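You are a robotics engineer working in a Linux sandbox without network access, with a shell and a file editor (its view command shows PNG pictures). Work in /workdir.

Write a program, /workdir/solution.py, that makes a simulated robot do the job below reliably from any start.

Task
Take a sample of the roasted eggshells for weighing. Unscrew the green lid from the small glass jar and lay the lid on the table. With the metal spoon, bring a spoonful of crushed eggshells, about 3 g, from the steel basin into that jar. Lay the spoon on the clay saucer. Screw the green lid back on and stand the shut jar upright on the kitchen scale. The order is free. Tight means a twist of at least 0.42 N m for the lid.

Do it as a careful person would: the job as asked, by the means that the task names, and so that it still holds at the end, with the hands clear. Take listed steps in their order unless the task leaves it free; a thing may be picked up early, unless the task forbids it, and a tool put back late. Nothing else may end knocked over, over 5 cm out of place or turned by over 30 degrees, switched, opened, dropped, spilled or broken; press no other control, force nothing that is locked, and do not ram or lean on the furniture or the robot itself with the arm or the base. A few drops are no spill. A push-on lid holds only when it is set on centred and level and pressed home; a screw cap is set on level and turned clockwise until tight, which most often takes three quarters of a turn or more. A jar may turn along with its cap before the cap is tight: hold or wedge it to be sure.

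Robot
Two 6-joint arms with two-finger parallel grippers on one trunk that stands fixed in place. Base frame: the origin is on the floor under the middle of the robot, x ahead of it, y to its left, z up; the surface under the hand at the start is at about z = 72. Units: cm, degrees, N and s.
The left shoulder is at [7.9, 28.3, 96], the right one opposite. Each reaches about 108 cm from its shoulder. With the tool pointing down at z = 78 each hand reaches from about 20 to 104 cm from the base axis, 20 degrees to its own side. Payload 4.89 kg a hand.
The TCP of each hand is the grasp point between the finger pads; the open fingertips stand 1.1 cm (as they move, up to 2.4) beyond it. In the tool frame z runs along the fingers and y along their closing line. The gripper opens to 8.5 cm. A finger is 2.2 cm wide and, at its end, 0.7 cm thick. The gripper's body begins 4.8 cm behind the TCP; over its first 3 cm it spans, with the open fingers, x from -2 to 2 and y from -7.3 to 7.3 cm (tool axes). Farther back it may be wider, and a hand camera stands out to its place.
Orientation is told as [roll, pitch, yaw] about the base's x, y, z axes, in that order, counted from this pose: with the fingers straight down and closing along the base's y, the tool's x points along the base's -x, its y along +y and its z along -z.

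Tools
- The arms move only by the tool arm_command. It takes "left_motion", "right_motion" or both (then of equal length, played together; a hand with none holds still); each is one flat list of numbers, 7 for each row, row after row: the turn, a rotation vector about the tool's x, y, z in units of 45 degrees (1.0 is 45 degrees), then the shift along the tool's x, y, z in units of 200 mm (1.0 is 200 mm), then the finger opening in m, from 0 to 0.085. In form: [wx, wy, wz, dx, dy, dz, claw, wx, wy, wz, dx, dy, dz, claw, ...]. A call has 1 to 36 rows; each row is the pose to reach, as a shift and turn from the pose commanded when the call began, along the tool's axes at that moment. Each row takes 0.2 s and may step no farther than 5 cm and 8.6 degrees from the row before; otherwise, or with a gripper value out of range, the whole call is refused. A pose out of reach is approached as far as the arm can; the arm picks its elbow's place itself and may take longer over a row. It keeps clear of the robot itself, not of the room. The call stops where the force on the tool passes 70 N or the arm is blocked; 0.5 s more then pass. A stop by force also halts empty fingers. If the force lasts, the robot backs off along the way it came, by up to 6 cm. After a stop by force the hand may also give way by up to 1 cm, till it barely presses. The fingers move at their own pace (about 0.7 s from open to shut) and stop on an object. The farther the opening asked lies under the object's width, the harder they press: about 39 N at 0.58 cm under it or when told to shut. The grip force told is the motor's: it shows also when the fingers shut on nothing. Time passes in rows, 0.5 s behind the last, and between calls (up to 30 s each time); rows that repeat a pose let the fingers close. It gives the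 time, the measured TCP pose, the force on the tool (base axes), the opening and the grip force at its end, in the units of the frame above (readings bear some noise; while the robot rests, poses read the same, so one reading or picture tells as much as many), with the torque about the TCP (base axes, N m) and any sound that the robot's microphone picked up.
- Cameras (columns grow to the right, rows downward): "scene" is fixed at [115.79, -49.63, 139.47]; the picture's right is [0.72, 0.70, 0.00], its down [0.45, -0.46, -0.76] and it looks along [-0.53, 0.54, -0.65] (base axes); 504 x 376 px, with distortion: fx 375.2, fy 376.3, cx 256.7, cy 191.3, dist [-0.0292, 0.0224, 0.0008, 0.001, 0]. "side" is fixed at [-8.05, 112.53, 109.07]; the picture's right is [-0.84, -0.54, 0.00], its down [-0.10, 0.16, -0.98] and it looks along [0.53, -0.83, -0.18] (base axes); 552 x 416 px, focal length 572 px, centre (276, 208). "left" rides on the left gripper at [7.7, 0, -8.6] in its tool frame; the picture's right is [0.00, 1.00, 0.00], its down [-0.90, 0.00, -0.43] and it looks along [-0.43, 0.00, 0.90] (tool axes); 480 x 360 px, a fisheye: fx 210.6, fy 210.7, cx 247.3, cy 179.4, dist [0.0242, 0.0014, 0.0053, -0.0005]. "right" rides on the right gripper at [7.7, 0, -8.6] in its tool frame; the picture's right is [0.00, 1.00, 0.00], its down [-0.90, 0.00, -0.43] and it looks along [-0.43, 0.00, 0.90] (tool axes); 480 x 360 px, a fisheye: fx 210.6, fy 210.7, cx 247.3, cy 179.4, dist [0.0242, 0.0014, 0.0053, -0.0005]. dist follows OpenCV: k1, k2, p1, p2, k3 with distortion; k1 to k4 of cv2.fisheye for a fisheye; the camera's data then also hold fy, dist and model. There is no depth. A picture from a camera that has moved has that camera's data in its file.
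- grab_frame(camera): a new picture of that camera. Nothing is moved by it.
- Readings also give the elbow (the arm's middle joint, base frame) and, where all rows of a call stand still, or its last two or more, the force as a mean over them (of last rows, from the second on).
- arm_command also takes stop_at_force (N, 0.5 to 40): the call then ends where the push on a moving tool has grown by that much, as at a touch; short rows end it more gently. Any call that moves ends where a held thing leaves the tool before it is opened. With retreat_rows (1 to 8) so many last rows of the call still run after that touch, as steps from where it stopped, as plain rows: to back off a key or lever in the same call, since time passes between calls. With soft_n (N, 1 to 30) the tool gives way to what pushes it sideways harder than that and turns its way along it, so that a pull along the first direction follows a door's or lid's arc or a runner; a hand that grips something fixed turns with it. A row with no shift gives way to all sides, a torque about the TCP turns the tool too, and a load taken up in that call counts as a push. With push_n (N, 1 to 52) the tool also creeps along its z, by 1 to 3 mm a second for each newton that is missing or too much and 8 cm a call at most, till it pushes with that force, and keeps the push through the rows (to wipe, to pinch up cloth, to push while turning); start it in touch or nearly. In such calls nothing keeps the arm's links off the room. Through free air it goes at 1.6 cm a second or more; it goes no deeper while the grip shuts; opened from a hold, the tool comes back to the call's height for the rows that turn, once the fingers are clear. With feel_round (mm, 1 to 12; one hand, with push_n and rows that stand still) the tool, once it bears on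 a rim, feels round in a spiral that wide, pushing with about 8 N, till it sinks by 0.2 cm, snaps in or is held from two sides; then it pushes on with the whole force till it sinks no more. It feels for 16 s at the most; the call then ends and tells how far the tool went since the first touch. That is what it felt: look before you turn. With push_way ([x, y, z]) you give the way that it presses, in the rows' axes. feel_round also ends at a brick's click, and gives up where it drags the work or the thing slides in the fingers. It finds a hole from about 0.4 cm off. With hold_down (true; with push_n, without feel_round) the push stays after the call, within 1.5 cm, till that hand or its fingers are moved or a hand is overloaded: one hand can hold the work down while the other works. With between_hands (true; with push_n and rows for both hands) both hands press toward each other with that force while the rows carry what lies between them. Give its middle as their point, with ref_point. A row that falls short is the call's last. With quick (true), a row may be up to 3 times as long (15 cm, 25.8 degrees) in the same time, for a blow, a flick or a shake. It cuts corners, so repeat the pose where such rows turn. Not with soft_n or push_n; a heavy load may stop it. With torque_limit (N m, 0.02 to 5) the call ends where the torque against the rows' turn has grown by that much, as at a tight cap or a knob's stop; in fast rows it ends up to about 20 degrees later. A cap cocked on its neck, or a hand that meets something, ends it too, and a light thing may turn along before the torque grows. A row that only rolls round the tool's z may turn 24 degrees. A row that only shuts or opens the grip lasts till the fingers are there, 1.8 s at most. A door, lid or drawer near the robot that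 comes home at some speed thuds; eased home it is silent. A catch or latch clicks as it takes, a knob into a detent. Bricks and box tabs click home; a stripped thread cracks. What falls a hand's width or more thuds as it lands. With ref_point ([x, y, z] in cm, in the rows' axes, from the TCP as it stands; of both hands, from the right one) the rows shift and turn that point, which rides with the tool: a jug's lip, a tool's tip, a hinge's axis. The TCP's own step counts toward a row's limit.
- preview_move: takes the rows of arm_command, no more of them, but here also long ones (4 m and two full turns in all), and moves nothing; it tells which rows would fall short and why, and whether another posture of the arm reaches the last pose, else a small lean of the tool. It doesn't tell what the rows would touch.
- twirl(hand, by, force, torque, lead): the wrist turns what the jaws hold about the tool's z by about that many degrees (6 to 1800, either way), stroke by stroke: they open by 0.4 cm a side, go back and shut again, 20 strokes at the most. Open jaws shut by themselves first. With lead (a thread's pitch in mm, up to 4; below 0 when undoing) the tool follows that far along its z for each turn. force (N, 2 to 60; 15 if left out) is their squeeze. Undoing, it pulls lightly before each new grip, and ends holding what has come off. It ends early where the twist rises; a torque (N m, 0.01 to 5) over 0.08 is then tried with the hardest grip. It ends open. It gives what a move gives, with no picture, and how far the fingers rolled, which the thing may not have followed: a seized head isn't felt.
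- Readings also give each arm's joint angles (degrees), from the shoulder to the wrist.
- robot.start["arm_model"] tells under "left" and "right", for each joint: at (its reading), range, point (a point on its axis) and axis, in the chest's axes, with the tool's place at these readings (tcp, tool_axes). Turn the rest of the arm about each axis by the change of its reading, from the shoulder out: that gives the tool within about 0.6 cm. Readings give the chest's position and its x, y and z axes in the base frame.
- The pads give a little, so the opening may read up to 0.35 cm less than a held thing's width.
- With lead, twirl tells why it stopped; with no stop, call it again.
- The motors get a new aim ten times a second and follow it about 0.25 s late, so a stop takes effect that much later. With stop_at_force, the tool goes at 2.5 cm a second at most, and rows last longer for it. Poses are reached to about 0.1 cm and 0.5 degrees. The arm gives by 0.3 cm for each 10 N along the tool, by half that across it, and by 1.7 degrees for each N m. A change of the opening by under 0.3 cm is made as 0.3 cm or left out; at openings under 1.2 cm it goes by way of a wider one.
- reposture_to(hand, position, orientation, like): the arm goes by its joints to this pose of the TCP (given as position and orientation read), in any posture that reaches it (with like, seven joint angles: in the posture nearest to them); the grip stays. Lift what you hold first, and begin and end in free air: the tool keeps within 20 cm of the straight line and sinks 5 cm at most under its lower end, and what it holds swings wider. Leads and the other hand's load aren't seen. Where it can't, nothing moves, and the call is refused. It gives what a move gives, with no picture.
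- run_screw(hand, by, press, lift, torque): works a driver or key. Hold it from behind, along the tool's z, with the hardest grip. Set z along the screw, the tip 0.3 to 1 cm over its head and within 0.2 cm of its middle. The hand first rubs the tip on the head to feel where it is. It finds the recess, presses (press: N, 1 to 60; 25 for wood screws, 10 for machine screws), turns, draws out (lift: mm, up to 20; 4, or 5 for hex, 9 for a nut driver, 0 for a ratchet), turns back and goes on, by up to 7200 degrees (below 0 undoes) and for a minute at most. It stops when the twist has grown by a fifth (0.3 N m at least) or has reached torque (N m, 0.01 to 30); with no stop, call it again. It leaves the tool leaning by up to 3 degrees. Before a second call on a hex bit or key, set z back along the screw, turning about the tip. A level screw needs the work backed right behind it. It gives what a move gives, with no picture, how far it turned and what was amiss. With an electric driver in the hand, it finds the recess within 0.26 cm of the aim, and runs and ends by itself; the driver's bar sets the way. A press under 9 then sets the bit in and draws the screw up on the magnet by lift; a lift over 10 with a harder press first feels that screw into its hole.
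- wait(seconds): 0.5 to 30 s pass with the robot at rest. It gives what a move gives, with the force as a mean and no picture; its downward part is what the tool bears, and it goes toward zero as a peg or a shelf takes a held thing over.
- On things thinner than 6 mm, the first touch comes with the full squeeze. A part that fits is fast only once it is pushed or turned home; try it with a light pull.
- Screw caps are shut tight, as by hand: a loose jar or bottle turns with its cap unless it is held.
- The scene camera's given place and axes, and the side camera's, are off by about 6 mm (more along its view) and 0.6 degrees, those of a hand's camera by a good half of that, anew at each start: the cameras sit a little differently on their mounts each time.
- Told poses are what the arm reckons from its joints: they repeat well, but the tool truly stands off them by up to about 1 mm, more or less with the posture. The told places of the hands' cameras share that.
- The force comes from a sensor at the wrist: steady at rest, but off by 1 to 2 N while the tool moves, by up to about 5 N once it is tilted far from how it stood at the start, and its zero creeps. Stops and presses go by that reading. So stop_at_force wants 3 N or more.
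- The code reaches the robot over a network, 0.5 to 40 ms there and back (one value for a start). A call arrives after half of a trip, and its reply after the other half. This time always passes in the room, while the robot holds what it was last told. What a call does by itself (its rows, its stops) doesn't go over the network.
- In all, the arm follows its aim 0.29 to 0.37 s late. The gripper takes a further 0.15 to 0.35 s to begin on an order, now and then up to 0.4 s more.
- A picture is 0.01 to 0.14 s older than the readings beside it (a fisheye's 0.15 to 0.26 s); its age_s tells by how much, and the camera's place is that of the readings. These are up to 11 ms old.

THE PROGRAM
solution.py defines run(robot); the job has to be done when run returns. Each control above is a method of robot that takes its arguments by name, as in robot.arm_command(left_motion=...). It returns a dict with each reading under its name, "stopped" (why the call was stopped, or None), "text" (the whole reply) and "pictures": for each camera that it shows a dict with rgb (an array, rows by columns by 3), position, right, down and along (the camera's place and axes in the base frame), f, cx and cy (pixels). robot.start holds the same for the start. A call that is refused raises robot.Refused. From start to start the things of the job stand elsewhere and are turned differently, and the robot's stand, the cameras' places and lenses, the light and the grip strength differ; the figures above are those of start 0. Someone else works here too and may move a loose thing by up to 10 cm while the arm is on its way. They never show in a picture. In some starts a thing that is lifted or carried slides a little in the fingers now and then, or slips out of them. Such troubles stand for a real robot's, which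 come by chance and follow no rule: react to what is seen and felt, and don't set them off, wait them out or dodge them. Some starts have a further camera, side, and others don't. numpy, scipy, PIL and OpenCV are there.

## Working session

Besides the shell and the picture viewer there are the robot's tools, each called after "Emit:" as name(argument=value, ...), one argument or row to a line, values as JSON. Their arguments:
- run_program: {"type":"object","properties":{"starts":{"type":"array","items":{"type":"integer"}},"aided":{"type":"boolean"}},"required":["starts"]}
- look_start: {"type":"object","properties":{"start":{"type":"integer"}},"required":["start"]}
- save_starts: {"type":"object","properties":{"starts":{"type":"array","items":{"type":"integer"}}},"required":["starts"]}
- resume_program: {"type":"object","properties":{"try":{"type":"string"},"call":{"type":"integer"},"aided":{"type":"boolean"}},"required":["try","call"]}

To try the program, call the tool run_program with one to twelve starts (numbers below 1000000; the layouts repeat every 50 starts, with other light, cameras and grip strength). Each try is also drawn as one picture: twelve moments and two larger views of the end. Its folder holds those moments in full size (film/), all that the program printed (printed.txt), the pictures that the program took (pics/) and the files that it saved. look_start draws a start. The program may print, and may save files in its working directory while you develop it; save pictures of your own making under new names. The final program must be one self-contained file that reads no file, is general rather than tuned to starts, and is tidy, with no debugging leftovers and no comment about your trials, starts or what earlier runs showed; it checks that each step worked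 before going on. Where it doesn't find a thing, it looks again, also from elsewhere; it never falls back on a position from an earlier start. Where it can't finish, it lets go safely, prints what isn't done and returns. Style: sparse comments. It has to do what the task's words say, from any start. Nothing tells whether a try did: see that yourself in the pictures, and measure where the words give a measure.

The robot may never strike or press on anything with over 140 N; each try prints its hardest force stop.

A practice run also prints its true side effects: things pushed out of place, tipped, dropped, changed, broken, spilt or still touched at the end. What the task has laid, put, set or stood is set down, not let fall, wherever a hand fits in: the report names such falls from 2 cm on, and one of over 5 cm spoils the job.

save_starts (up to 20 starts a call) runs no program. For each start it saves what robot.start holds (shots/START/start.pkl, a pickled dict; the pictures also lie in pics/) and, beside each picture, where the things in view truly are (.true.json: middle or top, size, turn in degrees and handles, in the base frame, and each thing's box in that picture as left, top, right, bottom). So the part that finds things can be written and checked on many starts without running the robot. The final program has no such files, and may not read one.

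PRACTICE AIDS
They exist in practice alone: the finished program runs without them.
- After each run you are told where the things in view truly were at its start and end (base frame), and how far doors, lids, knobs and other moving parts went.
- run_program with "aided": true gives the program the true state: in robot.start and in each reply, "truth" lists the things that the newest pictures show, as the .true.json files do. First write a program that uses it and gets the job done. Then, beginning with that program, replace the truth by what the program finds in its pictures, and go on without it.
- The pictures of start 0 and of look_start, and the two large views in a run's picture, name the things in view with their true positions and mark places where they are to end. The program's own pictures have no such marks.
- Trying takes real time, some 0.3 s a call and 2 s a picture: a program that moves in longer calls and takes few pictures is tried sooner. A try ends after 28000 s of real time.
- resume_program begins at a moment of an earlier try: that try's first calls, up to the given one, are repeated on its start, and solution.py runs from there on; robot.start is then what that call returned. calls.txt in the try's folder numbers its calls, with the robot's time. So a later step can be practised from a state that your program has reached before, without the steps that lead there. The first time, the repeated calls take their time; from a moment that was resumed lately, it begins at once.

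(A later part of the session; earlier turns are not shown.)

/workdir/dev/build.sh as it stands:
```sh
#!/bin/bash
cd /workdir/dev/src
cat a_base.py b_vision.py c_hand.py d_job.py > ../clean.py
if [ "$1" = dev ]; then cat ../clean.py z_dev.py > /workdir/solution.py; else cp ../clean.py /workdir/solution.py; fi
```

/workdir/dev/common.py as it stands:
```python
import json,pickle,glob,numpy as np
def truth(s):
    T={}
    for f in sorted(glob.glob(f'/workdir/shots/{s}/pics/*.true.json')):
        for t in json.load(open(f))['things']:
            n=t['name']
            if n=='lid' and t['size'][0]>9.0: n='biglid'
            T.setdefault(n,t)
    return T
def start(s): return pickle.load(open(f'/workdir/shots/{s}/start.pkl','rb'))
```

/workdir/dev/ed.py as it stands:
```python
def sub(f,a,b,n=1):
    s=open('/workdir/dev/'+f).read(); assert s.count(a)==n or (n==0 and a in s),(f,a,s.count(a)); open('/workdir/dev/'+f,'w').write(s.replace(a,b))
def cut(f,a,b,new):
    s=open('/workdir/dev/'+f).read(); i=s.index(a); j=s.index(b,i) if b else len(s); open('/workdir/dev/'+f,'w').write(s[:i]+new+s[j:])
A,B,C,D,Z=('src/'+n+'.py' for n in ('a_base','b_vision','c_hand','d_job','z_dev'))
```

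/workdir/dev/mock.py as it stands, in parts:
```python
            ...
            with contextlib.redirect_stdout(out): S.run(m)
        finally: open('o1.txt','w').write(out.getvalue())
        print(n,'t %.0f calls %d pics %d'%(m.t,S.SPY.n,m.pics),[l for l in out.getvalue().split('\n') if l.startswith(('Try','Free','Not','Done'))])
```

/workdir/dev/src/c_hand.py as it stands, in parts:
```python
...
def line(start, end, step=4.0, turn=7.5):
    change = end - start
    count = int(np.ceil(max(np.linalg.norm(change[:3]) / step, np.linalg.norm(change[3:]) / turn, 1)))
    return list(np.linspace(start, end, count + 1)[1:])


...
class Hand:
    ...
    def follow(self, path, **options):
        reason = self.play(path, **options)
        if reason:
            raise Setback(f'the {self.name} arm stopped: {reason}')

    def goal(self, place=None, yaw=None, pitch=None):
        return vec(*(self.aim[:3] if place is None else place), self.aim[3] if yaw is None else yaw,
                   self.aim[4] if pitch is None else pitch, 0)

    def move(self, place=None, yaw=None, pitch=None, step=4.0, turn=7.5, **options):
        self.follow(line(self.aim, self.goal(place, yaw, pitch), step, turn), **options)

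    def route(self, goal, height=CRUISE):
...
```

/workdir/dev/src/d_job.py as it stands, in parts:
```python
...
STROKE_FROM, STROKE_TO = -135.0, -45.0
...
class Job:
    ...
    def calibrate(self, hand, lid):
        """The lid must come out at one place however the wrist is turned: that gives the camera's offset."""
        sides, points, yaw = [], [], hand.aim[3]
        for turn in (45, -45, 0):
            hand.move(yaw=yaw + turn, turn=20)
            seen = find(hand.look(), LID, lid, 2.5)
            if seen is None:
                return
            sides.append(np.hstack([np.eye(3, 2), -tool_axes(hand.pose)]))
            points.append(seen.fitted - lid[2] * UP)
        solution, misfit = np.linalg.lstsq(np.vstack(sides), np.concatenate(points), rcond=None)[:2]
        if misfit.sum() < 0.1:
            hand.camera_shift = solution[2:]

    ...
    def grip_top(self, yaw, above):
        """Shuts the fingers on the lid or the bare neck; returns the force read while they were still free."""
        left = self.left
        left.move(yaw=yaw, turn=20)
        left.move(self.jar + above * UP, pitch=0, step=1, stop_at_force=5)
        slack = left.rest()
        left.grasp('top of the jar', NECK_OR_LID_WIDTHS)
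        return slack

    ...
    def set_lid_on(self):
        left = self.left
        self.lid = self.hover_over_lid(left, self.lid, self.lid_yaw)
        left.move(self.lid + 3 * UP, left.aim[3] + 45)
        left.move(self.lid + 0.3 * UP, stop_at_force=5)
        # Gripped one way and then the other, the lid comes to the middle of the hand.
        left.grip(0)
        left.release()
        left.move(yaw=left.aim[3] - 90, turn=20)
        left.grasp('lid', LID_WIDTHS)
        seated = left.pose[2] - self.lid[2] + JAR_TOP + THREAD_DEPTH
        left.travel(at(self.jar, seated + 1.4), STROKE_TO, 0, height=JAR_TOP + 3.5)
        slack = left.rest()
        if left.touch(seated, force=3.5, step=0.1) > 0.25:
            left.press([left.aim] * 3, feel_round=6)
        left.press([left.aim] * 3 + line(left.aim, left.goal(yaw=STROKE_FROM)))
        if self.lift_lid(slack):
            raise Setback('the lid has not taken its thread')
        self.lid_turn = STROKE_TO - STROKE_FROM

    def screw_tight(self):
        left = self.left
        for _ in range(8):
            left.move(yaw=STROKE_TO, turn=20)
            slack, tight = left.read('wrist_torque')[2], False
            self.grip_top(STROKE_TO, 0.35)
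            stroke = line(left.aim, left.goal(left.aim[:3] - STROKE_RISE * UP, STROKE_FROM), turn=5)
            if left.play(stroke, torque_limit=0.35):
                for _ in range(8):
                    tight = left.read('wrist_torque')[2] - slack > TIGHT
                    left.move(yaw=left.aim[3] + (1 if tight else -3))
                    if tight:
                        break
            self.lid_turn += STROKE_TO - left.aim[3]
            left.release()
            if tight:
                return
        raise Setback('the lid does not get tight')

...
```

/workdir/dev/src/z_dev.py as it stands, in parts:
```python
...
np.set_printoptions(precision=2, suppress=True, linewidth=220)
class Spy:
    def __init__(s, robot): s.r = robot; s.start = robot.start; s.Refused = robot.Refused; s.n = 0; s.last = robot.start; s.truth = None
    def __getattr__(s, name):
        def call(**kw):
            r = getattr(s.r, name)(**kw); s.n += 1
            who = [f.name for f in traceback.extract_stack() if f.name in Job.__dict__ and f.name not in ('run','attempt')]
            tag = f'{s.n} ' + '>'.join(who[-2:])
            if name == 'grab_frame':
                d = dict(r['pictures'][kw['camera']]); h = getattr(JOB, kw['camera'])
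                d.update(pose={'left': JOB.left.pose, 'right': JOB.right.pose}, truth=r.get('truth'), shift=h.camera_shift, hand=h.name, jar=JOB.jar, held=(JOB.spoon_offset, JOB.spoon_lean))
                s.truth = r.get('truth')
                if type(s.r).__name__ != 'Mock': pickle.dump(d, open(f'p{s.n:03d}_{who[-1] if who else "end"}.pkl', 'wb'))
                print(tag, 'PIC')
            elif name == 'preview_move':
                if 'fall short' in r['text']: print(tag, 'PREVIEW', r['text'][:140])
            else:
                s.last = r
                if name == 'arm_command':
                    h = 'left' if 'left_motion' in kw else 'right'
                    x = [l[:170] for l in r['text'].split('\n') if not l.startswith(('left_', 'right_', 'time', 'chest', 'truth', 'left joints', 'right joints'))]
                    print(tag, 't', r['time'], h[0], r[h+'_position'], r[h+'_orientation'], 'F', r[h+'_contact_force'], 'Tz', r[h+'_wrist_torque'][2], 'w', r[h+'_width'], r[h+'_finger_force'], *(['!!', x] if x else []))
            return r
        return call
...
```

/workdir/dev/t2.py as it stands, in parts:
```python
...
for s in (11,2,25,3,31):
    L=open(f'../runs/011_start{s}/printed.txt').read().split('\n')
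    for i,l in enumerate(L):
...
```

```bash
cd /workdir/dev; cat > e.py <<'EOF'
from ed import *
sub(C,'''    def move(self, place=None, yaw=None, pitch=None, step=4.0, turn=7.5, **options):
        self.follow(line(self.aim, self.goal(place, yaw, pitch), step, turn), **options)
''','''    def move(self, place=None, yaw=None, pitch=None, step=4.0, **options):
        self.follow(line(self.aim, self.goal(place, yaw, pitch), step), **options)

    def spin(self, yaw):
        """Rows that only turn the upright tool about itself may be longer than others."""
        upright = self.goal(pitch=0)
        if abs(yaw - upright[3]) > 0.5:
            self.follow([upright, *line(upright, self.goal(yaw=yaw, pitch=0), turn=20)])
''')
sub(D,'hand.move(yaw=yaw + turn, turn=20)','hand.spin(yaw + turn)')
sub(D,'left.move(yaw=yaw, turn=20)','left.spin(yaw)')
sub(D,'left.move(yaw=left.aim[3] - 90, turn=20)','left.spin(left.aim[3] - 90)')
sub(D,'left.move(yaw=STROKE_TO, turn=20)','left.spin(STROKE_TO)')
sub(Z,'class Spy:','''import builtins
LOG = open('log.txt', 'w', buffering=1)
def print(*a):
    builtins.print(*a, file=LOG)
    if str(a[0]).startswith(('Try', 'Free', 'Not', 'Done', 'tail')): builtins.print(*a)
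class Spy:''')
EOF
python e.py; grep -n "turn=" src/*.py; sed -i 's#printed.txt#log.txt#' sm lg; for d in ../runs/01[1-4]_*; do cp $d/printed.txt $d/log.txt; done; ./build.sh dev; sed -i "s#finally: open('o1.txt','w').write(out.getvalue())#finally: pass#" mock.py; python mock.py 'range(12)' 0; python mock.py 'range(12)' 0.002
```

```text
src/c_hand.py:7:def line(start, end, step=4.0, turn=7.5):
src/c_hand.py:51:                passed = np.array(through([self.aim, *part], step=0.02, turn=0.15))
src/c_hand.py:75:            self.follow([upright, *line(upright, self.goal(yaw=yaw, pitch=0), turn=20)])
src/c_hand.py:87:        path = through(self.route(goal), step=15, turn=40)
src/d_job.py:267:            stroke = line(left.aim, left.goal(left.aim[:3] - STROKE_RISE * UP, STROKE_FROM), turn=5)
src/d_job.py:438:        path = through([vec(*place, dip) for place, dip in ((tip, dip), *stations)], step=step, turn=7)
0 t 334 calls 299 pics 44 ['Done.']
1 t 350 calls 313 pics 47 ['Done.']
2 t 427 calls 365 pics 56 ['Done.']
3 t 548 calls 445 pics 74 ['Trying to spoon the sample into the jar: no spoonful of the right size was got.', 'Done.']
4 t 298 calls 278 pics 40 ['Done.']
5 t 314 calls 287 pics 42 ['Done.']
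6 t 273 calls 259 pics 38 ['Done.']
7 t 612 calls 492 pics 84 ['Trying to spoon the sample into the jar: no spoonful of the right size was got.', 'Done.']
8 t 675 calls 536 pics 92 ['Trying to spoon the sample into the jar: too little has come into the jar.', 'Done.']
9 t 318 calls 289 pics 42 ['Done.']
10 t 436 calls 366 pics 58 ['Done.']
11 t 371 calls 326 pics 50 ['Done.']
0 t 357 calls 324 pics 49 ['Trying to take the lid off: the left arm stopped: blocked.', 'Trying to stand the jar on the scale: the right arm stopped: blocked.', 'Done.']
1 t 539 calls 446 pics 75 ['Trying to spoon the sample into the jar: the left arm stopped: blocked.', 'Done.']
2 t 676 calls 546 pics 88 ['Trying to spoon the sample into the jar: the left arm stopped: blocked.', 'Trying to screw the lid on: the left arm stopped: blocked.', 'Done.']
3 t 346 calls 326 pics 47 ['Trying to find the things: the left arm stopped: blocked.', 'Trying to steady the jar: the right arm stopped: blocked.', 'Trying to spoon the sample into the jar: the left arm stopped: blocked.', 'Done.']
4 t 421 calls 393 pics 45 ['Trying to screw the lid on: the lid did not run home on its thread.', 'Done.']
5 t 112 calls 148 pics 30 ['Trying to find the things: the left arm stopped: blocked.', 'Trying to find the things: the left arm stopped: blocked.', 'Trying to find the things: the basin is not to be seen.', 'Trying to find the things: the right arm stopped: blocked.', 'Trying to find the things: the basin is not to be seen.', 'Not done: find the things; make room beside the basin; steady the jar; take the lid off; spoon the sample into the jar; screw the lid on; stand the jar on the scale; lay the spoon on the saucer.']
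6 t 271 calls 257 pics 37 ['Done.']
7 t 282 calls 268 pics 40 ['Done.']
8 t 701 calls 550 pics 94 ['Trying to spoon the sample into the jar: the left arm stopped: blocked.', 'Done.']
9 t 440 calls 391 pics 64 ['Trying to spoon the sample into the jar: the left arm stopped: blocked.', 'Done.']
10 t 338 calls 312 pics 46 ['Trying to spoon the sample into the jar: the left arm stopped: blocked.', 'Done.']
11 t 385 calls 372 pics 57 ['Trying to steady the jar: the jar has moved.', 'Trying to lay the spoon on the saucer: the saucer has moved.', 'Freeing the hands: the right arm stopped: blocked.', 'Trying to lay the spoon on the saucer: the left arm stopped: blocked.', 'Done.']
```

```bash
cd /workdir/dev; cat common.py; python - <<'EOF'
from common import *
import numpy as np
for n in range(40):
    T=truth(n)
    g=lambda k: np.round(T[k]['centre'][:2]) if k in T else None
    print(n,'basin',g('steel basin'),'jar',g('sample jar'),'spoon',g('spoon'),T['spoon']['yaw'] if 'spoon' in T else None,'saucer',g('plant saucer'))
EOF
```

```text
import json,pickle,glob,numpy as np
def truth(s):
    T={}
    for f in sorted(glob.glob(f'/workdir/shots/{s}/pics/*.true.json')):
        for t in json.load(open(f))['things']:
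            n=t['name']
            if n=='lid' and t['size'][0]>9.0: n='biglid'
            T.setdefault(n,t)
    return T
def start(s): return pickle.load(open(f'/workdir/shots/{s}/start.pkl','rb'))
0 basin [80. 30.] jar [61.  5.] spoon [49. 27.] -86.0 saucer [ 46. -21.]
1 basin [75. 25.] jar [54. -7.] spoon [33.  8.] -3.0 saucer [ 34. -16.]
2 basin [80. 30.] jar [58.  5.] spoon [52. 21.] -58.0 saucer [ 48. -12.]
3 basin [80. 30.] jar [45. -4.] spoon [47. 44.] 45.0 saucer [ 38. -22.]
4 basin [80. 30.] jar [48.  8.] spoon [38. 30.] 67.0 saucer [ 46. -30.]
5 basin [85. 30.] jar [59. 13.] spoon [54. 50.] -75.0 saucer [ 51. -38.]
6 basin [80. 30.] jar [44. 12.] spoon [45. 46.] 163.0 saucer [ 39. -10.]
7 basin [80. 30.] jar [54. 20.] spoon [35. 12.] -81.0 saucer [ 48. -32.]
8 basin [75. 35.] jar [31.  6.] spoon [41. 24.] 83.0 saucer [ 36. -33.]
9 basin [85. 25.] jar [59. 20.] spoon [46. 28.] -78.0 saucer [ 51. -24.]
10 basin [80. 30.] jar [49. -1.] spoon [48. 19.] -57.0 saucer [ 46. -38.]
11 basin [80. 25.] jar [56. -8.] spoon [38. 31.] 139.0 saucer [ 38. -13.]
12 basin [85. 30.] jar [43. -4.] spoon [40. 50.] 67.0 saucer [ 43. -40.]
13 basin [80. 30.] jar [43.  6.] spoon [40. 20.] 177.0 saucer [ 45. -16.]
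14 basin [75. 25.] jar [55. -2.] spoon [32.  4.] -88.0 saucer [ 33. -17.]
15 basin [80. 25.] jar [52. 22.] spoon [45.  1.] -131.0 saucer [ 38. -22.]
16 basin [85. 35.] jar [52. 17.] spoon [41. 51.] 84.0 saucer [ 53. -11.]
17 basin [80. 35.] jar [60. -2.] spoon [43. 38.] 149.0 saucer [ 43. -41.]
18 basin [80. 25.] jar [55. 20.] spoon [35.  7.] 55.0 saucer [ 41. -41.]
19 basin [80. 30.] jar [36.  4.] spoon [42. 33.] -164.0 saucer [ 44. -28.]
20 basin [85. 35.] jar [50. 24.] spoon [49. 58.] -78.0 saucer [ 43. -20.]
21 basin [80. 30.] jar [66.  4.] spoon [37. 26.] 137.0 saucer [43. -1.]
22 basin [80. 25.] jar [ 52. -11.] spoon [48. 46.] -58.0 saucer [ 48. -38.]
23 basin [85. 35.] jar [58. 11.] spoon [48. 53.] -158.0 saucer [ 49. -14.]
24 basin [75. 35.] jar [42. 14.] spoon [42. 54.] -85.0 saucer [ 43. -10.]
25 basin [80. 30.] jar [37. -5.] spoon [38. 37.] -142.0 saucer [56. -6.]
26 basin [85. 30.] jar [59. 11.] spoon [50. 44.] 13.0 saucer [ 53. -12.]
27 basin [75. 30.] jar [41. -6.] spoon [36. 17.] 88.0 saucer [ 43. -34.]
28 basin [75. 30.] jar [42.  4.] spoon [48. 30.] -92.0 saucer [ 44. -34.]
29 basin [80. 30.] jar [64.  0.] spoon [49. 31.] -162.0 saucer [ 48. -22.]
30 basin [80. 25.] jar [41. -2.] spoon [38. 20.] -88.0 saucer [ 38. -27.]
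31 basin [80. 30.] jar [57. -5.] spoon [40. 41.] 7.0 saucer [ 37. -24.]
32 basin [80. 35.] jar [43. 10.] spoon [42. 47.] -77.0 saucer [ 46. -19.]
33 basin [80. 30.] jar [60. -2.] spoon [43. 40.] -117.0 saucer [ 40. -35.]
34 basin [75. 35.] jar [44. -2.] spoon [29. 26.] -80.0 saucer [ 33. -23.]
35 basin [85. 30.] jar [56. 14.] spoon [50. 36.] 74.0 saucer [ 50. -36.]
36 basin [80. 25.] jar [55.  1.] spoon [33. 15.] -105.0 saucer [ 38. -32.]
37 basin [80. 30.] jar [55.  1.] spoon [54. 48.] -78.0 saucer [ 45. -29.]
38 basin [80. 30.] jar [46. 11.] spoon [40. 26.] 42.0 saucer [ 36. -35.]
39 basin [80. 35.] jar [44.  3.] spoon [38. 39.] -107.0 saucer [ 42. -34.]
```

Emit:
run_program(
  starts=[3,25,28,34,17,8,5,9,18,12,14,20],
  aided=true,
)

```text
start 3: the program ran to its end; ended at 391 s after 278 calls; force stops 0; side effects: none; picture: runs/015_start3/film.png
truly, at the start (base frame, cm): sample jar middle [45.2, -4.1, 77.4], turned -110.0 degrees; spoon middle [46.8, 43.8, 72.9], turned 45.0 degrees; steel basin middle [80.0, 30.0, 77.3], turned -90.0 degrees; plant saucer middle [38.5, -22.4, 73.4], turned -107.0 degrees; kitchen scale pan top [73.3, -26.5, 73.8], turned -88.0 degrees; big vinegar bottle middle [83.1, 59.3, 91.3], turned -46.0 degrees; kitchen scale tare button middle [63.1, -32.3, 73.9], slid to -0.0 (shut 0.0, open 0.2); kitchen scale middle [71.5, -26.5, 72.9], turned -88.0 degrees; lid middle [96.5, -30.0, 88.4], turned -105.0 degrees; funnel middle [92.1, 33.6, 84.3], turned -115.0 degrees; hand scoop middle [71.5, -43.5, 74.1], turned -4.0 degrees; small batch jar middle [96.5, -30.0, 80.4], turned -105.0 degrees; measuring jug middle [70.0, -60.0, 79.2], turned -110.0 degrees; blue canister cap middle [80.8, 7.6,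 90.7], turned -87.0 degrees; plastic canister middle [81.2, 0.0, 81.9], turned -87.0 degrees; wooden spoon middle [95.0, -42.0, 72.8], turned 0.0 degrees
truly, at the end (base frame, cm): sample jar middle [73.5, -25.9, 79.2], turned -105.0 degrees; spoon middle [35.1, -21.4, 74.6], turned -18.0 degrees; steel basin middle [80.0, 30.0, 77.3], turned -90.0 degrees; plant saucer middle [38.5, -22.4, 73.4], turned -107.0 degrees; kitchen scale pan top [73.3, -26.5, 73.8], turned -88.0 degrees; lid middle [73.5, -25.9, 84.2], turned -38.0 degrees; kitchen scale tare button middle [63.1, -32.3, 73.9], slid to -0.0 (shut 0.0, open 0.2); kitchen scale middle [71.5, -26.5, 72.9], turned -88.0 degrees; hand scoop middle [71.5, -43.5, 74.1], turned -4.0 degrees; plastic canister middle [81.2, 0.0, 81.9], turned -87.0 degrees; lid middle [96.5, -30.0, 88.4], turned -105.0 degrees; blue canister cap middle [80.8, 7.6, 90.7], turned -87.0 degrees; small batch jar middle [96.5, -30.0, 80.4], turned -105.0 degrees; measuring jug middle [70.0, -60.0, 79.2], turned -110.0 degrees; wooden spoon middle [95.0, -42.0, 72.8], turned 0.0 degrees
truly, parts that move: kitchen scale tare button slides from 0 (shut) to 2 (open) mm: -0 at the start, -0 to -0 on the way, -0 at the end
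Trying to take the lid off: the left arm stopped: it fell short.
Done.

start 25: the program ran to its end; ended at 592 s after 409 calls; force stops 0; side effects: none; picture: runs/015_start25/film.png
truly, at the start (base frame, cm): sample jar middle [37.0, -4.8, 77.4], turned 137.0 degrees; spoon middle [37.6, 37.1, 72.9], turned -142.0 degrees; steel basin middle [80.0, 30.0, 77.3], turned -90.0 degrees; plant saucer middle [56.2, -6.4, 73.4], turned -160.0 degrees; kitchen scale pan top [73.3, -26.5, 73.8], turned -88.0 degrees; funnel middle [92.1, 33.6, 84.3], turned -115.0 degrees; kitchen scale tare button middle [63.1, -32.3, 73.9], slid to -0.0 (shut 0.0, open 0.2); white bottle cap middle [83.1, 59.3, 109.9], turned -46.0 degrees; lid middle [37.0, -4.8, 82.4], turned 137.0 degrees; blue canister cap middle [80.8, 7.6, 90.7], turned -87.0 degrees; big vinegar bottle middle [83.1, 59.3, 91.3], turned -46.0 degrees; kitchen scale middle [71.5, -26.5, 72.9], turned -88.0 degrees; plastic canister middle [81.2, 0.0, 81.9], turned -87.0 degrees; hand scoop middle [71.5, -43.5, 74.1], turned -4.0 degrees; lid middle [96.5, -30.0, 88.4], turned -105.0 degrees
truly, at the end (base frame, cm): sample jar middle [73.1, -27.1, 79.2], turned 136.0 degrees; spoon middle [53.1, -6.7, 74.6], turned 1.0 degrees; steel basin middle [80.0, 30.0, 77.3], turned -90.0 degrees; plant saucer middle [56.2, -6.4, 73.4], turned -160.0 degrees; kitchen scale pan top [73.3, -26.5, 73.8], turned -88.0 degrees; lid middle [73.1, -27.1, 84.2], turned -84.0 degrees; kitchen scale tare button middle [63.1, -32.3, 73.9], slid to -0.0 (shut 0.0, open 0.2); kitchen scale middle [71.5, -26.5, 72.9], turned -88.0 degrees; hand scoop middle [71.5, -43.5, 74.1], turned -4.0 degrees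; plastic canister middle [81.2, 0.0, 81.9], turned -87.0 degrees; lid middle [96.5, -30.0, 88.4], turned -105.0 degrees; blue canister cap middle [80.8, 7.6, 90.7], turned -87.0 degrees; small batch jar middle [96.5, -30.0, 80.4], turned -105.0 degrees; measuring jug middle [70.0, -60.0, 79.2], turned -110.0 degrees; wooden spoon middle [95.0, -42.0, 72.8], turned 0.0 degrees
truly, parts that move: kitchen scale tare button slides from 0 (shut) to 2 (open) mm: -0 at the start, -0 to -0 on the way, -0 at the end
Trying to spoon the sample into the jar: the spoon has turned in the fingers.
Done.

start 28: the program ran to its end; ended at 470 s after 328 calls; force stops 0; side effects: none; picture: runs/015_start28/film.png
truly, at the start (base frame, cm): sample jar middle [42.5, 4.0, 77.4], turned -78.0 degrees; spoon middle [47.6, 30.4, 72.9], turned -92.0 degrees; steel basin middle [75.0, 30.0, 77.3], turned -90.0 degrees; plant saucer middle [44.2, -33.9, 73.4], turned -107.0 degrees; kitchen scale pan top [68.3, -26.5, 73.8], turned -88.0 degrees; blue canister cap middle [75.8, 7.6, 90.7], turned -87.0 degrees; lid middle [42.5, 4.0, 82.4], turned -78.0 degrees; kitchen scale tare button middle [58.1, -32.3, 73.9], slid to -0.0 (shut 0.0, open 0.2); funnel middle [87.1, 33.6, 84.3], turned -115.0 degrees; plastic canister middle [76.2, 0.0, 81.9], turned -87.0 degrees; kitchen scale middle [66.5, -26.5, 72.9], turned -88.0 degrees; hand scoop middle [66.5, -43.5, 74.1], turned -4.0 degrees; big vinegar bottle middle [78.1, 59.3, 91.3], turned -46.0 degrees; lid middle [91.5, -30.0, 88.4], turned -105.0 degrees
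truly, at the end (base frame, cm): sample jar middle [67.5, -26.7, 79.2], turned -78.0 degrees; spoon middle [41.4, -32.9, 74.6], turned -17.0 degrees; steel basin middle [75.0, 30.0, 77.3], turned -90.0 degrees; plant saucer middle [44.2, -33.9, 73.4], turned -107.0 degrees; kitchen scale pan top [68.3, -26.5, 73.8], turned -88.0 degrees; lid middle [67.5, -26.7, 84.2], turned 55.0 degrees; kitchen scale tare button middle [58.1, -32.3, 73.9], slid to -0.0 (shut 0.0, open 0.2); kitchen scale middle [66.5, -26.5, 72.9], turned -88.0 degrees; hand scoop middle [66.5, -43.5, 74.1], turned -4.0 degrees; blue canister cap middle [75.8, 7.6, 90.7], turned -87.0 degrees; plastic canister middle [76.2, 0.0, 81.9], turned -87.0 degrees; lid middle [91.5, -30.0, 88.4], turned -105.0 degrees; small batch jar middle [91.5, -30.0, 80.4], turned -105.0 degrees; measuring jug middle [65.0, -60.0, 79.2], turned -110.0 degrees; wooden spoon middle [90.0, -42.0, 72.8], turned 0.0 degrees; funnel middle [86.8, 33.5, 83.9], turned -108.0 degrees
truly, parts that move: kitchen scale tare button slides from 0 (shut) to 2 (open) mm: -0 at the start, -0 to -0 on the way, -0 at the end
Trying to spoon the sample into the jar: the left arm stopped: stopped in row 3 (left hand): the held thing left the tool; the commanded pose is now the measured one.
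Done.

start 34: the program ran to its end; ended at 521 s after 353 calls; force stops 0; side effects: none; picture: runs/015_start34/film.png
truly, at the start (base frame, cm): sample jar middle [44.5, -1.5, 77.4], turned 141.0 degrees; spoon middle [28.7, 26.5, 72.9], turned -80.0 degrees; steel basin middle [75.0, 35.0, 77.3], turned -90.0 degrees; plant saucer middle [33.4, -22.7, 73.4], turned 152.0 degrees; kitchen scale pan top [68.3, -21.5, 73.8], turned -88.0 degrees; blue canister cap middle [75.8, 12.6, 90.7], turned -87.0 degrees; funnel middle [87.1, 38.6, 84.3], turned -115.0 degrees; lid middle [44.5, -1.5, 82.4], turned 141.0 degrees; kitchen scale tare button middle [58.1, -27.3, 73.9], slid to -0.0 (shut 0.0, open 0.2); kitchen scale middle [66.5, -21.5, 72.9], turned -88.0 degrees; plastic canister middle [76.2, 5.0, 81.9], turned -87.0 degrees; hand scoop middle [66.5, -38.5, 74.1], turned -4.0 degrees; lid middle [91.5, -25.0, 88.4], turned -105.0 degrees; white bottle cap middle [78.1, 64.3, 109.9], turned -46.0 degrees; big vinegar bottle middle [78.1, 64.3, 91.3], turned -46.0 degrees; small batch jar middle [91.5, -25.0, 80.4], turned -105.0 degrees
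truly, at the end (base frame, cm): sample jar middle [68.3, -21.6, 79.2], turned 139.0 degrees; spoon middle [30.5, -21.6, 74.6], turned -21.0 degrees; steel basin middle [75.0, 35.0, 77.3], turned -90.0 degrees; plant saucer middle [33.4, -22.7, 73.4], turned 152.0 degrees; kitchen scale pan top [68.3, -21.5, 73.8], turned -88.0 degrees; lid middle [68.3, -21.6, 84.2], turned -80.0 degrees; kitchen scale tare button middle [58.1, -27.3, 73.9], slid to -0.0 (shut 0.0, open 0.2); kitchen scale middle [66.5, -21.5, 72.9], turned -88.0 degrees; hand scoop middle [66.5, -38.5, 74.1], turned -4.0 degrees; blue canister cap middle [75.8, 12.6, 90.7], turned -87.0 degrees; plastic canister middle [76.2, 5.0, 81.9], turned -87.0 degrees; lid middle [91.5, -25.0, 88.4], turned -105.0 degrees; small batch jar middle [91.5, -25.0, 80.4], turned -105.0 degrees; measuring jug middle [65.0, -55.0, 79.2], turned -110.0 degrees; wooden spoon middle [90.0, -37.0, 72.8], turned 0.0 degrees; funnel middle [86.6, 38.5, 83.7], turned -103.0 degrees
truly, parts that move: kitchen scale tare button slides from 0 (shut) to 2 (open) mm: -0 at the start, -0 to -0 on the way, -0 at the end
Done.

start 17: the program ran to its end; ended at 506 s after 372 calls; force stops 0; side effects: none; picture: runs/015_start17/film.png
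truly, at the start (base frame, cm): sample jar middle [59.6, -2.5, 77.4], turned 97.0 degrees; spoon middle [43.1, 38.1, 72.9], turned 149.0 degrees; steel basin middle [80.0, 35.0, 77.3], turned -90.0 degrees; plant saucer middle [43.3, -41.0, 73.4], turned 41.0 degrees; kitchen scale pan top [73.3, -21.5, 73.8], turned -88.0 degrees; blue canister cap middle [80.8, 12.6, 90.7], turned -87.0 degrees; lid middle [59.6, -2.5, 82.4], turned 97.0 degrees; funnel middle [92.1, 38.6, 84.3], turned -115.0 degrees; plastic canister middle [81.2, 5.0, 81.9], turned -87.0 degrees; kitchen scale tare button middle [63.1, -27.3, 73.9], slid to -0.0 (shut 0.0, open 0.2); kitchen scale middle [71.5, -21.5, 72.9], turned -88.0 degrees; hand scoop middle [71.5, -38.5, 74.1], turned -4.0 degrees; lid middle [96.5, -25.0, 88.4], turned -105.0 degrees; big vinegar bottle middle [83.1, 64.3, 91.3], turned -46.0 degrees; small batch jar middle [96.5, -25.0, 80.4], turned -105.0 degrees; measuring jug middle [70.0, -55.0, 79.2], turned -110.0 degrees
truly, at the end (base frame, cm): sample jar middle [73.5, -21.3, 79.2], turned 104.0 degrees; spoon middle [40.4, -39.3, 74.6], turned -35.0 degrees; steel basin middle [80.0, 35.0, 77.3], turned -90.0 degrees; plant saucer middle [43.3, -41.0, 73.4], turned 41.0 degrees; kitchen scale pan top [73.3, -21.5, 73.8], turned -88.0 degrees; lid middle [73.5, -21.3, 84.2], turned -155.0 degrees; kitchen scale tare button middle [63.1, -27.3, 73.9], slid to -0.0 (shut 0.0, open 0.2); kitchen scale middle [71.5, -21.5, 72.9], turned -88.0 degrees; hand scoop middle [71.5, -38.5, 74.1], turned -4.0 degrees; plastic canister middle [81.2, 5.0, 81.9], turned -87.0 degrees; lid middle [96.5, -25.0, 88.4], turned -105.0 degrees; blue canister cap middle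 [80.8, 12.6, 90.7], turned -87.0 degrees; small batch jar middle [96.5, -25.0, 80.4], turned -105.0 degrees; measuring jug middle [70.0, -55.0, 79.2], turned -110.0 degrees; wooden spoon middle [95.0, -37.0, 72.8], turned 0.0 degrees
truly, parts that move: kitchen scale tare button slides from 0 (shut) to 2 (open) mm: -0 at the start, -0 to -0 on the way, -0 at the end
Trying to make room beside the basin: the left arm stopped: stopped in row 7 (left hand): the held thing left the tool; the commanded pose is now the measured one.
Trying to steady the jar: the left arm stopped: stopped in row 5 (left hand): the held thing left the tool; the commanded pose is now the measured one.
Trying to take the lid off: the left arm stopped: it fell short.
Trying to spoon the sample into the jar: the left arm stopped: stopped in row 15 (left hand): the held thing left the tool; the commanded pose is now the measured one.
Done.

start 8: the program ran to its end; ended at 304 s after 246 calls; force stops 0; side effects: tablespoon was dropped, not set down; spoon was let fall 8 cm into its place; picture: runs/015_start8/film.png
truly, at the start (base frame, cm): sample jar middle [31.1, 6.3, 77.4], turned -130.0 degrees; spoon middle [41.3, 23.5, 72.9], turned 83.0 degrees; steel basin middle [75.0, 35.0, 77.3], turned -90.0 degrees; plant saucer middle [36.1, -33.1, 73.4], turned -133.0 degrees; kitchen scale pan top [68.3, -21.5, 73.8], turned -88.0 degrees; blue canister cap middle [75.8, 12.6, 90.7], turned -87.0 degrees; funnel middle [87.1, 38.6, 84.3], turned -115.0 degrees; kitchen scale tare button middle [58.1, -27.3, 73.9], slid to -0.0 (shut 0.0, open 0.2); kitchen scale middle [66.5, -21.5, 72.9], turned -88.0 degrees; plastic canister middle [76.2, 5.0, 81.9],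 turned -87.0 degrees; lid middle [31.1, 6.3, 82.4], turned -130.0 degrees; big vinegar bottle middle [78.1, 64.3, 91.3], turned -46.0 degrees; hand scoop middle [66.5, -38.5, 74.1], turned -4.0 degrees; white bottle cap middle [78.1, 64.3, 109.9], turned -46.0 degrees; lid middle [91.5, -25.0, 88.4], turned -105.0 degrees; small batch jar middle [91.5, -25.0, 80.4], turned -105.0 degrees
truly, at the end (base frame, cm): sample jar middle [53.0, 22.2, 77.4], turned -130.0 degrees; spoon middle [29.8, 14.2, 72.8], turned 30.0 degrees; steel basin middle [75.0, 35.0, 77.3], turned -90.0 degrees; plant saucer middle [36.1, -33.1, 73.4], turned -133.0 degrees; kitchen scale pan top [68.3, -21.5, 73.8], turned -88.0 degrees; lid middle [35.1, 7.9, 72.7], turned -109.0 degrees; blue canister cap middle [75.8, 12.6, 90.7], turned -87.0 degrees; plastic canister middle [76.2, 5.0, 81.9], turned -87.0 degrees; kitchen scale tare button middle [58.1, -27.3, 73.9], slid to -0.0 (shut 0.0, open 0.2); kitchen scale middle [66.5, -21.5, 72.9], turned -88.0 degrees; hand scoop middle [66.5, -38.5, 74.1], turned -4.0 degrees; funnel middle [87.1, 38.6, 84.3], turned -115.0 degrees; lid middle [91.5, -25.0, 88.4], turned -105.0 degrees
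truly, parts that move: kitchen scale tare button slides from 0 (shut) to 2 (open) mm: -0 at the start, -0 to -0 on the way, -0 at the end
Trying to make room beside the basin: the left arm stopped: stopped in row 9 (left hand): the held thing left the tool; the commanded pose is now the measured one.
Trying to spoon the sample into the jar: the left arm stopped: stopped in row 4 (left hand): the held thing left the tool; the commanded pose is now the measured one.
Trying to spoon the sample into the jar: the left arm stopped: stopped in row 7 (left hand): the held thing left the tool; the commanded pose is now the measured one.
Trying to spoon the sample into the jar: the left arm stopped: it fell short.
Trying to spoon the sample into the jar: the left arm stopped: it fell short.
Trying to spoon the sample into the jar: the left arm stopped: it fell short.
Not done: spoon the sample into the jar; screw the lid on; stand the jar on the scale; lay the spoon on the saucer.
tail the left arm stopped: it fell short

start 5: the program ran to its end; ended at 489 s after 343 calls; force stops 0; side effects: none; picture: runs/015_start5/film.png
truly, at the start (base frame, cm): sample jar middle [59.4, 13.4, 77.4], turned 149.0 degrees; spoon middle [53.6, 50.5, 72.9], turned -75.0 degrees; steel basin middle [85.0, 30.0, 77.3], turned -90.0 degrees; plant saucer middle [51.4, -37.6, 73.4], turned 18.0 degrees; kitchen scale pan top [78.3, -26.5, 73.8], turned -88.0 degrees; kitchen scale tare button middle [68.1, -32.3, 73.9], slid to -0.0 (shut 0.0, open 0.2); kitchen scale middle [76.5, -26.5, 72.9], turned -88.0 degrees; lid middle [59.4, 13.4, 82.4], turned 149.0 degrees; big vinegar bottle middle [88.1, 59.3, 91.3], turned -46.0 degrees; white bottle cap middle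 [88.1, 59.3, 109.9], turned -46.0 degrees; hand scoop middle [76.5, -43.5, 74.1], turned -4.0 degrees; funnel middle [97.1, 33.6, 84.3], turned -115.0 degrees; lid middle [101.5, -30.0, 88.4], turned -105.0 degrees; blue canister cap middle [85.8, 7.6, 90.7], turned -87.0 degrees; plastic canister middle [86.2, 0.0, 81.9], turned -87.0 degrees; measuring jug middle [75.0, -60.0, 79.2], turned -110.0 degrees
truly, at the end (base frame, cm): sample jar middle [78.6, -26.5, 79.2], turned 149.0 degrees; spoon middle [48.4, -36.5, 74.6], turned -16.0 degrees; steel basin middle [85.0, 30.0, 77.3], turned -90.0 degrees; plant saucer middle [51.4, -37.6, 73.4], turned 18.0 degrees; kitchen scale pan top [78.3, -26.5, 73.8], turned -88.0 degrees; lid middle [78.6, -26.4, 84.2], turned -72.0 degrees; kitchen scale tare button middle [68.1, -32.3, 73.9], slid to -0.0 (shut 0.0, open 0.2); kitchen scale middle [76.5, -26.5, 72.9], turned -88.0 degrees; hand scoop middle [76.5, -43.5, 74.1], turned -4.0 degrees; plastic canister middle [86.2, 0.0, 81.9], turned -87.0 degrees; lid middle [101.5, -30.0, 88.4], turned -105.0 degrees; small batch jar middle [101.5, -30.0, 80.4], turned -105.0 degrees; measuring jug middle [75.0, -60.0, 79.2], turned -110.0 degrees; blue canister cap middle [85.8, 7.6, 90.7], turned -87.0 degrees; wooden spoon middle [100.0, -42.0, 72.8], turned 0.0 degrees
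truly, parts that move: kitchen scale tare button slides from 0 (shut) to 2 (open) mm: -0 at the start, -0 to -0 on the way, -0 at the end
Trying to take the lid off: the left arm stopped: it fell short.
Done.

start 9: the program ran to its end; ended at 425 s after 313 calls; force stops 0; side effects: none; picture: runs/015_start9/film.png
truly, at the start (base frame, cm): sample jar middle [58.9, 19.7, 77.4], turned 4.0 degrees; spoon middle [46.2, 28.3, 72.9], turned -78.0 degrees; steel basin middle [85.0, 25.0, 77.3], turned -90.0 degrees; plant saucer middle [51.2, -24.1, 73.4], turned 122.0 degrees; kitchen scale pan top [78.3, -31.5, 73.8], turned -88.0 degrees; lid middle [58.9, 19.7, 82.4], turned 4.0 degrees; blue canister cap middle [85.8, 2.6, 90.7], turned -87.0 degrees; plastic canister middle [86.2, -5.0, 81.9], turned -87.0 degrees; kitchen scale tare button middle [68.1, -37.3, 73.9], slid to -0.0 (shut 0.0, open 0.2); kitchen scale middle [76.5, -31.5, 72.9], turned -88.0 degrees; white bottle cap middle [88.1, 54.3, 109.9], turned -46.0 degrees; big vinegar bottle middle [88.1, 54.3, 91.3], turned -46.0 degrees; funnel middle [97.1, 28.6, 84.3], turned -115.0 degrees
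truly, at the end (base frame, cm): sample jar middle [78.3, -31.4, 79.2], turned 11.0 degrees; spoon middle [47.8, -23.3, 74.6], turned -11.0 degrees; steel basin middle [85.0, 25.0, 77.3], turned -90.0 degrees; plant saucer middle [51.2, -24.1, 73.4], turned 122.0 degrees; kitchen scale pan top [78.3, -31.5, 73.8], turned -88.0 degrees; lid middle [78.3, -31.4, 84.2], turned -131.0 degrees; kitchen scale tare button middle [68.1, -37.3, 73.9], slid to -0.0 (shut 0.0, open 0.2); kitchen scale middle [76.5, -31.5, 72.9], turned -88.0 degrees; hand scoop middle [76.5, -48.5, 74.1], turned -4.0 degrees; plastic canister middle [86.2, -5.0, 81.9], turned -87.0 degrees; lid middle [101.5, -35.0, 88.4], turned -105.0 degrees; small batch jar middle [101.5, -35.0, 80.4], turned -105.0 degrees; measuring jug middle [75.0, -65.0, 79.2], turned -110.0 degrees; blue canister cap middle [85.8, 2.6, 90.7], turned -87.0 degrees; wooden spoon middle [100.0, -47.0, 72.8], turned 0.0 degrees
truly, parts that move: kitchen scale tare button slides from 0 (shut) to 2 (open) mm: -0 at the start, -0 to -0 on the way, -0 at the end
Trying to take the lid off: the left arm stopped: it fell short.
Trying to take the lid off: the left arm stopped: it fell short.
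Done.

start 18: the program ran to its end; ended at 445 s after 314 calls; force stops 0; side effects: none; picture: runs/015_start18/film.png
truly, at the start (base frame, cm): sample jar middle [55.3, 19.7, 77.4], turned 87.0 degrees; spoon middle [35.1, 6.8, 72.9], turned 55.0 degrees; steel basin middle [80.0, 25.0, 77.3], turned -90.0 degrees; plant saucer middle [40.8, -41.2, 73.4], turned 62.0 degrees; kitchen scale pan top [73.3, -31.5, 73.8], turned -88.0 degrees; lid middle [55.3, 19.7, 82.4], turned 87.0 degrees; kitchen scale middle [71.5, -31.5, 72.9], turned -88.0 degrees; kitchen scale tare button middle [63.1, -37.3, 73.9], slid to -0.0 (shut 0.0, open 0.2); blue canister cap middle [80.8, 2.6, 90.7], turned -87.0 degrees; hand scoop middle [71.5, -48.5, 74.1], turned -4.0 degrees; lid middle [96.5, -35.0, 88.4], turned -105.0 degrees; plastic canister middle [81.2, -5.0, 81.9], turned -87.0 degrees; funnel middle [92.1, 28.6, 84.3], turned -115.0 degrees; white bottle cap middle [83.1, 54.3, 109.9], turned -46.0 degrees; small batch jar middle [96.5, -35.0, 80.4], turned -105.0 degrees; big vinegar bottle middle [83.1, 54.3, 91.3], turned -46.0 degrees
truly, at the end (base frame, cm): sample jar middle [58.7, 12.5, 77.4], turned 86.0 degrees; spoon middle [51.3, 36.0, 72.9], turned 75.0 degrees; steel basin middle [80.0, 25.0, 77.3], turned -90.0 degrees; plant saucer middle [40.8, -41.2, 73.4], turned 62.0 degrees; kitchen scale pan top [73.3, -31.5, 73.8], turned -88.0 degrees; kitchen scale tare button middle [63.1, -37.3, 73.9], slid to -0.0 (shut 0.0, open 0.2); kitchen scale middle [71.5, -31.5, 72.9], turned -88.0 degrees; hand scoop middle [71.5, -48.5, 74.1], turned -4.0 degrees; lid middle [45.6, 2.9, 72.7], turned 166.0 degrees; plastic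 canister middle [81.2, -5.0, 81.9], turned -87.0 degrees; lid middle [96.5, -35.0, 88.4], turned -105.0 degrees; small batch jar middle [96.5, -35.0, 80.4], turned -105.0 degrees; measuring jug middle [70.0, -65.0, 79.2], turned -110.0 degrees; blue canister cap middle [80.8, 2.6, 90.7], turned -87.0 degrees; wooden spoon middle [95.0, -47.0, 72.8], turned 0.0 degrees; funnel middle [91.7, 28.5, 83.8], turned -106.0 degrees
truly, parts that move: kitchen scale tare button slides from 0 (shut) to 2 (open) mm: -0 at the start, -0 to -0 on the way, -0 at the end
Trying to screw the lid on: the left arm stopped: stopped in row 1 (left hand): the force on the tool changed by as much as was asked (hand on the other arm); the commanded pose now lies on the row's line, as far along as the tool got.
Trying to screw the lid on: the left arm stopped: stopped in row 1 (left hand): the force on the tool changed by as much as was asked; the commanded pose now lies on the row's line, as far along as the tool got.
Trying to screw the lid on: the left arm stopped: stopped in row 1 (left hand): the force on the tool changed by as much as was asked; the commanded pose now lies on the row's line, as far along as the tool got.
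Trying to screw the lid on: the left arm stopped: stopped in row 1 (left hand): the force on the tool changed by as much as was asked; the commanded pose now lies on the row's line, as far along as the tool got.
Trying to screw the lid on: the left arm stopped: stopped in row 1 (left hand): the force on the tool changed by as much as was asked; the commanded pose now lies on the row's line, as far along as the tool got.
Not done: screw the lid on; stand the jar on the scale; lay the spoon on the saucer.

start 12: the program ran to its end; ended at 410 s after 306 calls; force stops 0; side effects: none; picture: runs/015_start12/film.png
truly, at the start (base frame, cm): sample jar middle [42.8, -3.6, 77.4], turned -156.0 degrees; spoon middle [39.6, 49.8, 72.9], turned 67.0 degrees; steel basin middle [85.0, 30.0, 77.3], turned -90.0 degrees; plant saucer middle [42.9, -39.5, 73.4], turned 77.0 degrees; kitchen scale pan top [78.3, -26.5, 73.8], turned -88.0 degrees; kitchen scale tare button middle [68.1, -32.3, 73.9], slid to -0.0 (shut 0.0, open 0.2); kitchen scale middle [76.5, -26.5, 72.9], turned -88.0 degrees; lid middle [42.8, -3.6, 82.4], turned -156.0 degrees; plastic canister middle [86.2, 0.0, 81.9], turned -87.0 degrees; blue canister cap middle [85.8, 7.6, 90.7], turned -87.0 degrees; hand scoop middle [76.5, -43.5, 74.1], turned -4.0 degrees; lid middle [101.5, -30.0, 88.4], turned -105.0 degrees; small batch jar middle [101.5, -30.0, 80.4], turned -105.0 degrees; funnel middle [97.1, 33.6, 84.3], turned -115.0 degrees
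truly, at the end (base frame, cm): sample jar middle [78.4, -26.2, 79.2], turned -156.0 degrees; spoon middle [39.6, -37.0, 74.6], turned -35.0 degrees; steel basin middle [85.0, 30.0, 77.3], turned -90.0 degrees; plant saucer middle [42.9, -39.5, 73.4], turned 77.0 degrees; kitchen scale pan top [78.3, -26.5, 73.8], turned -88.0 degrees; lid middle [78.4, -26.2, 84.2], turned -11.0 degrees; kitchen scale tare button middle [68.1, -32.3, 73.9], slid to -0.0 (shut 0.0, open 0.2); kitchen scale middle [76.5, -26.5, 72.9], turned -88.0 degrees; hand scoop middle [76.5, -43.5, 74.1], turned -4.0 degrees; plastic canister middle [86.2, 0.0, 81.9], turned -87.0 degrees; lid middle [101.5, -30.0, 88.4], turned -105.0 degrees; small batch jar middle [101.5, -30.0, 80.4], turned -105.0 degrees; measuring jug middle [75.0, -60.0, 79.2], turned -110.0 degrees; blue canister cap middle [85.8, 7.6, 90.7], turned -87.0 degrees; wooden spoon middle [100.0, -42.0, 72.8], turned 0.0 degrees
truly, parts that move: kitchen scale tare button slides from 0 (shut) to 2 (open) mm: -0 at the start, -0 to -0 on the way, -0 at the end
Done.

start 14: the program ran to its end; ended at 421 s after 293 calls; force stops 0; side effects: none; picture: runs/015_start14/film.png
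truly, at the start (base frame, cm): sample jar middle [55.3, -1.5, 77.4], turned 131.0 degrees; spoon middle [32.3, 3.9, 72.9], turned -88.0 degrees; steel basin middle [75.0, 25.0, 77.3], turned -90.0 degrees; plant saucer middle [33.4, -17.2, 73.4], turned 18.0 degrees; kitchen scale pan top [68.3, -31.5, 73.8], turned -88.0 degrees; kitchen scale tare button middle [58.1, -37.3, 73.9], slid to -0.0 (shut 0.0, open 0.2); blue canister cap middle [75.8, 2.6, 90.7], turned -87.0 degrees; kitchen scale middle [66.5, -31.5, 72.9], turned -88.0 degrees; lid middle [55.3, -1.5, 82.4], turned 131.0 degrees; funnel middle [87.1, 28.6, 84.3], turned -115.0 degrees; hand scoop middle [66.5, -48.5, 74.1], turned -4.0 degrees; plastic canister middle [76.2, -5.0, 81.9], turned -87.0 degrees; big vinegar bottle middle [78.1, 54.3, 91.3], turned -46.0 degrees; lid middle [91.5, -35.0, 88.4], turned -105.0 degrees; white bottle cap middle [78.1, 54.3, 109.9], turned -46.0 degrees; small batch jar middle [91.5, -35.0, 80.4], turned -105.0 degrees
truly, at the end (base frame, cm): sample jar middle [68.2, -31.4, 79.2], turned 131.0 degrees; spoon middle [30.2, -15.8, 74.6], turned -19.0 degrees; steel basin middle [75.0, 25.0, 77.3], turned -90.0 degrees; plant saucer middle [33.4, -17.2, 73.4], turned 18.0 degrees; kitchen scale pan top [68.3, -31.5, 73.8], turned -88.0 degrees; lid middle [68.2, -31.4, 84.2], turned -91.0 degrees; kitchen scale tare button middle [58.1, -37.3, 73.9], slid to -0.0 (shut 0.0, open 0.2); kitchen scale middle [66.5, -31.5, 72.9], turned -88.0 degrees; hand scoop middle [66.5, -48.5, 74.1], turned -4.0 degrees; plastic canister middle [76.2, -5.0, 81.9], turned -87.0 degrees; blue canister cap middle [75.8, 2.6, 90.7], turned -87.0 degrees; lid middle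 [91.5, -35.0, 88.4], turned -105.0 degrees; small batch jar middle [91.5, -35.0, 80.4], turned -105.0 degrees; measuring jug middle [65.0, -65.0, 79.2], turned -110.0 degrees; funnel middle [86.8, 28.5, 83.9], turned -108.0 degrees; wooden spoon middle [90.0, -47.0, 72.8], turned 0.0 degrees
truly, parts that move: kitchen scale tare button slides from 0 (shut) to 2 (open) mm: -0 at the start, -0 to -0 on the way, -0 at the end
Trying to take the lid off: the left arm stopped: it fell short.
Done.

start 20: the program ran to its end; ended at 446 s after 324 calls; force stops 0; side effects: none; picture: runs/015_start20/film.png
truly, at the start (base frame, cm): sample jar middle [50.5, 23.7, 77.4], turned -132.0 degrees; spoon middle [49.0, 57.6, 72.9], turned -78.0 degrees; steel basin middle [85.0, 35.0, 77.3], turned -90.0 degrees; plant saucer middle [42.6, -20.1, 73.4], turned -124.0 degrees; kitchen scale pan top [78.3, -21.5, 73.8], turned -88.0 degrees; lid middle [50.5, 23.7, 82.4], turned -132.0 degrees; kitchen scale tare button middle [68.1, -27.3, 73.9], slid to -0.0 (shut 0.0, open 0.2); big vinegar bottle middle [88.1, 64.3, 91.3], turned -46.0 degrees; white bottle cap middle [88.1, 64.3, 109.9], turned -46.0 degrees; funnel middle [97.1, 38.6, 84.3], turned -115.0 degrees; kitchen scale middle [76.5, -21.5, 72.9], turned -88.0 degrees; blue canister cap middle [85.8, 12.6, 90.7], turned -87.0 degrees; plastic canister middle [86.2, 5.0, 81.9], turned -87.0 degrees; hand scoop middle [76.5, -38.5, 74.1], turned -4.0 degrees
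truly, at the end (base frame, cm): sample jar middle [78.5, -21.7, 79.2], turned -134.0 degrees; spoon middle [39.5, -19.0, 74.6], turned -14.0 degrees; steel basin middle [85.0, 35.0, 77.3], turned -90.0 degrees; plant saucer middle [42.6, -20.1, 73.4], turned -124.0 degrees; kitchen scale pan top [78.3, -21.5, 73.8], turned -88.0 degrees; lid middle [78.5, -21.7, 84.2], turned 6.0 degrees; kitchen scale tare button middle [68.1, -27.3, 73.9], slid to -0.0 (shut 0.0, open 0.2); kitchen scale middle [76.5, -21.5, 72.9], turned -88.0 degrees; hand scoop middle [76.5, -38.5, 74.1], turned -4.0 degrees; plastic canister middle [86.2, 5.0, 81.9], turned -87.0 degrees; lid middle [101.5, -25.0, 88.4], turned -105.0 degrees; small batch jar middle [101.5, -25.0, 80.4], turned -105.0 degrees; measuring jug middle [75.0, -55.0, 79.2], turned -110.0 degrees; blue canister cap middle [85.8, 12.6, 90.7], turned -87.0 degrees; wooden spoon middle [100.0, -37.0, 72.8], turned 0.0 degrees
truly, parts that move: kitchen scale tare button slides from 0 (shut) to 2 (open) mm: -0 at the start, -0 to -0 on the way, -0 at the end
Trying to spoon the sample into the jar: the left arm stopped: stopped in row 14 (left hand): the held thing left the tool; the commanded pose is now the measured one.
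Trying to spoon the sample into the jar: the left arm stopped: stopped in row 3 (left hand): the held thing left the tool; the commanded pose is now the measured one.
Done.
```

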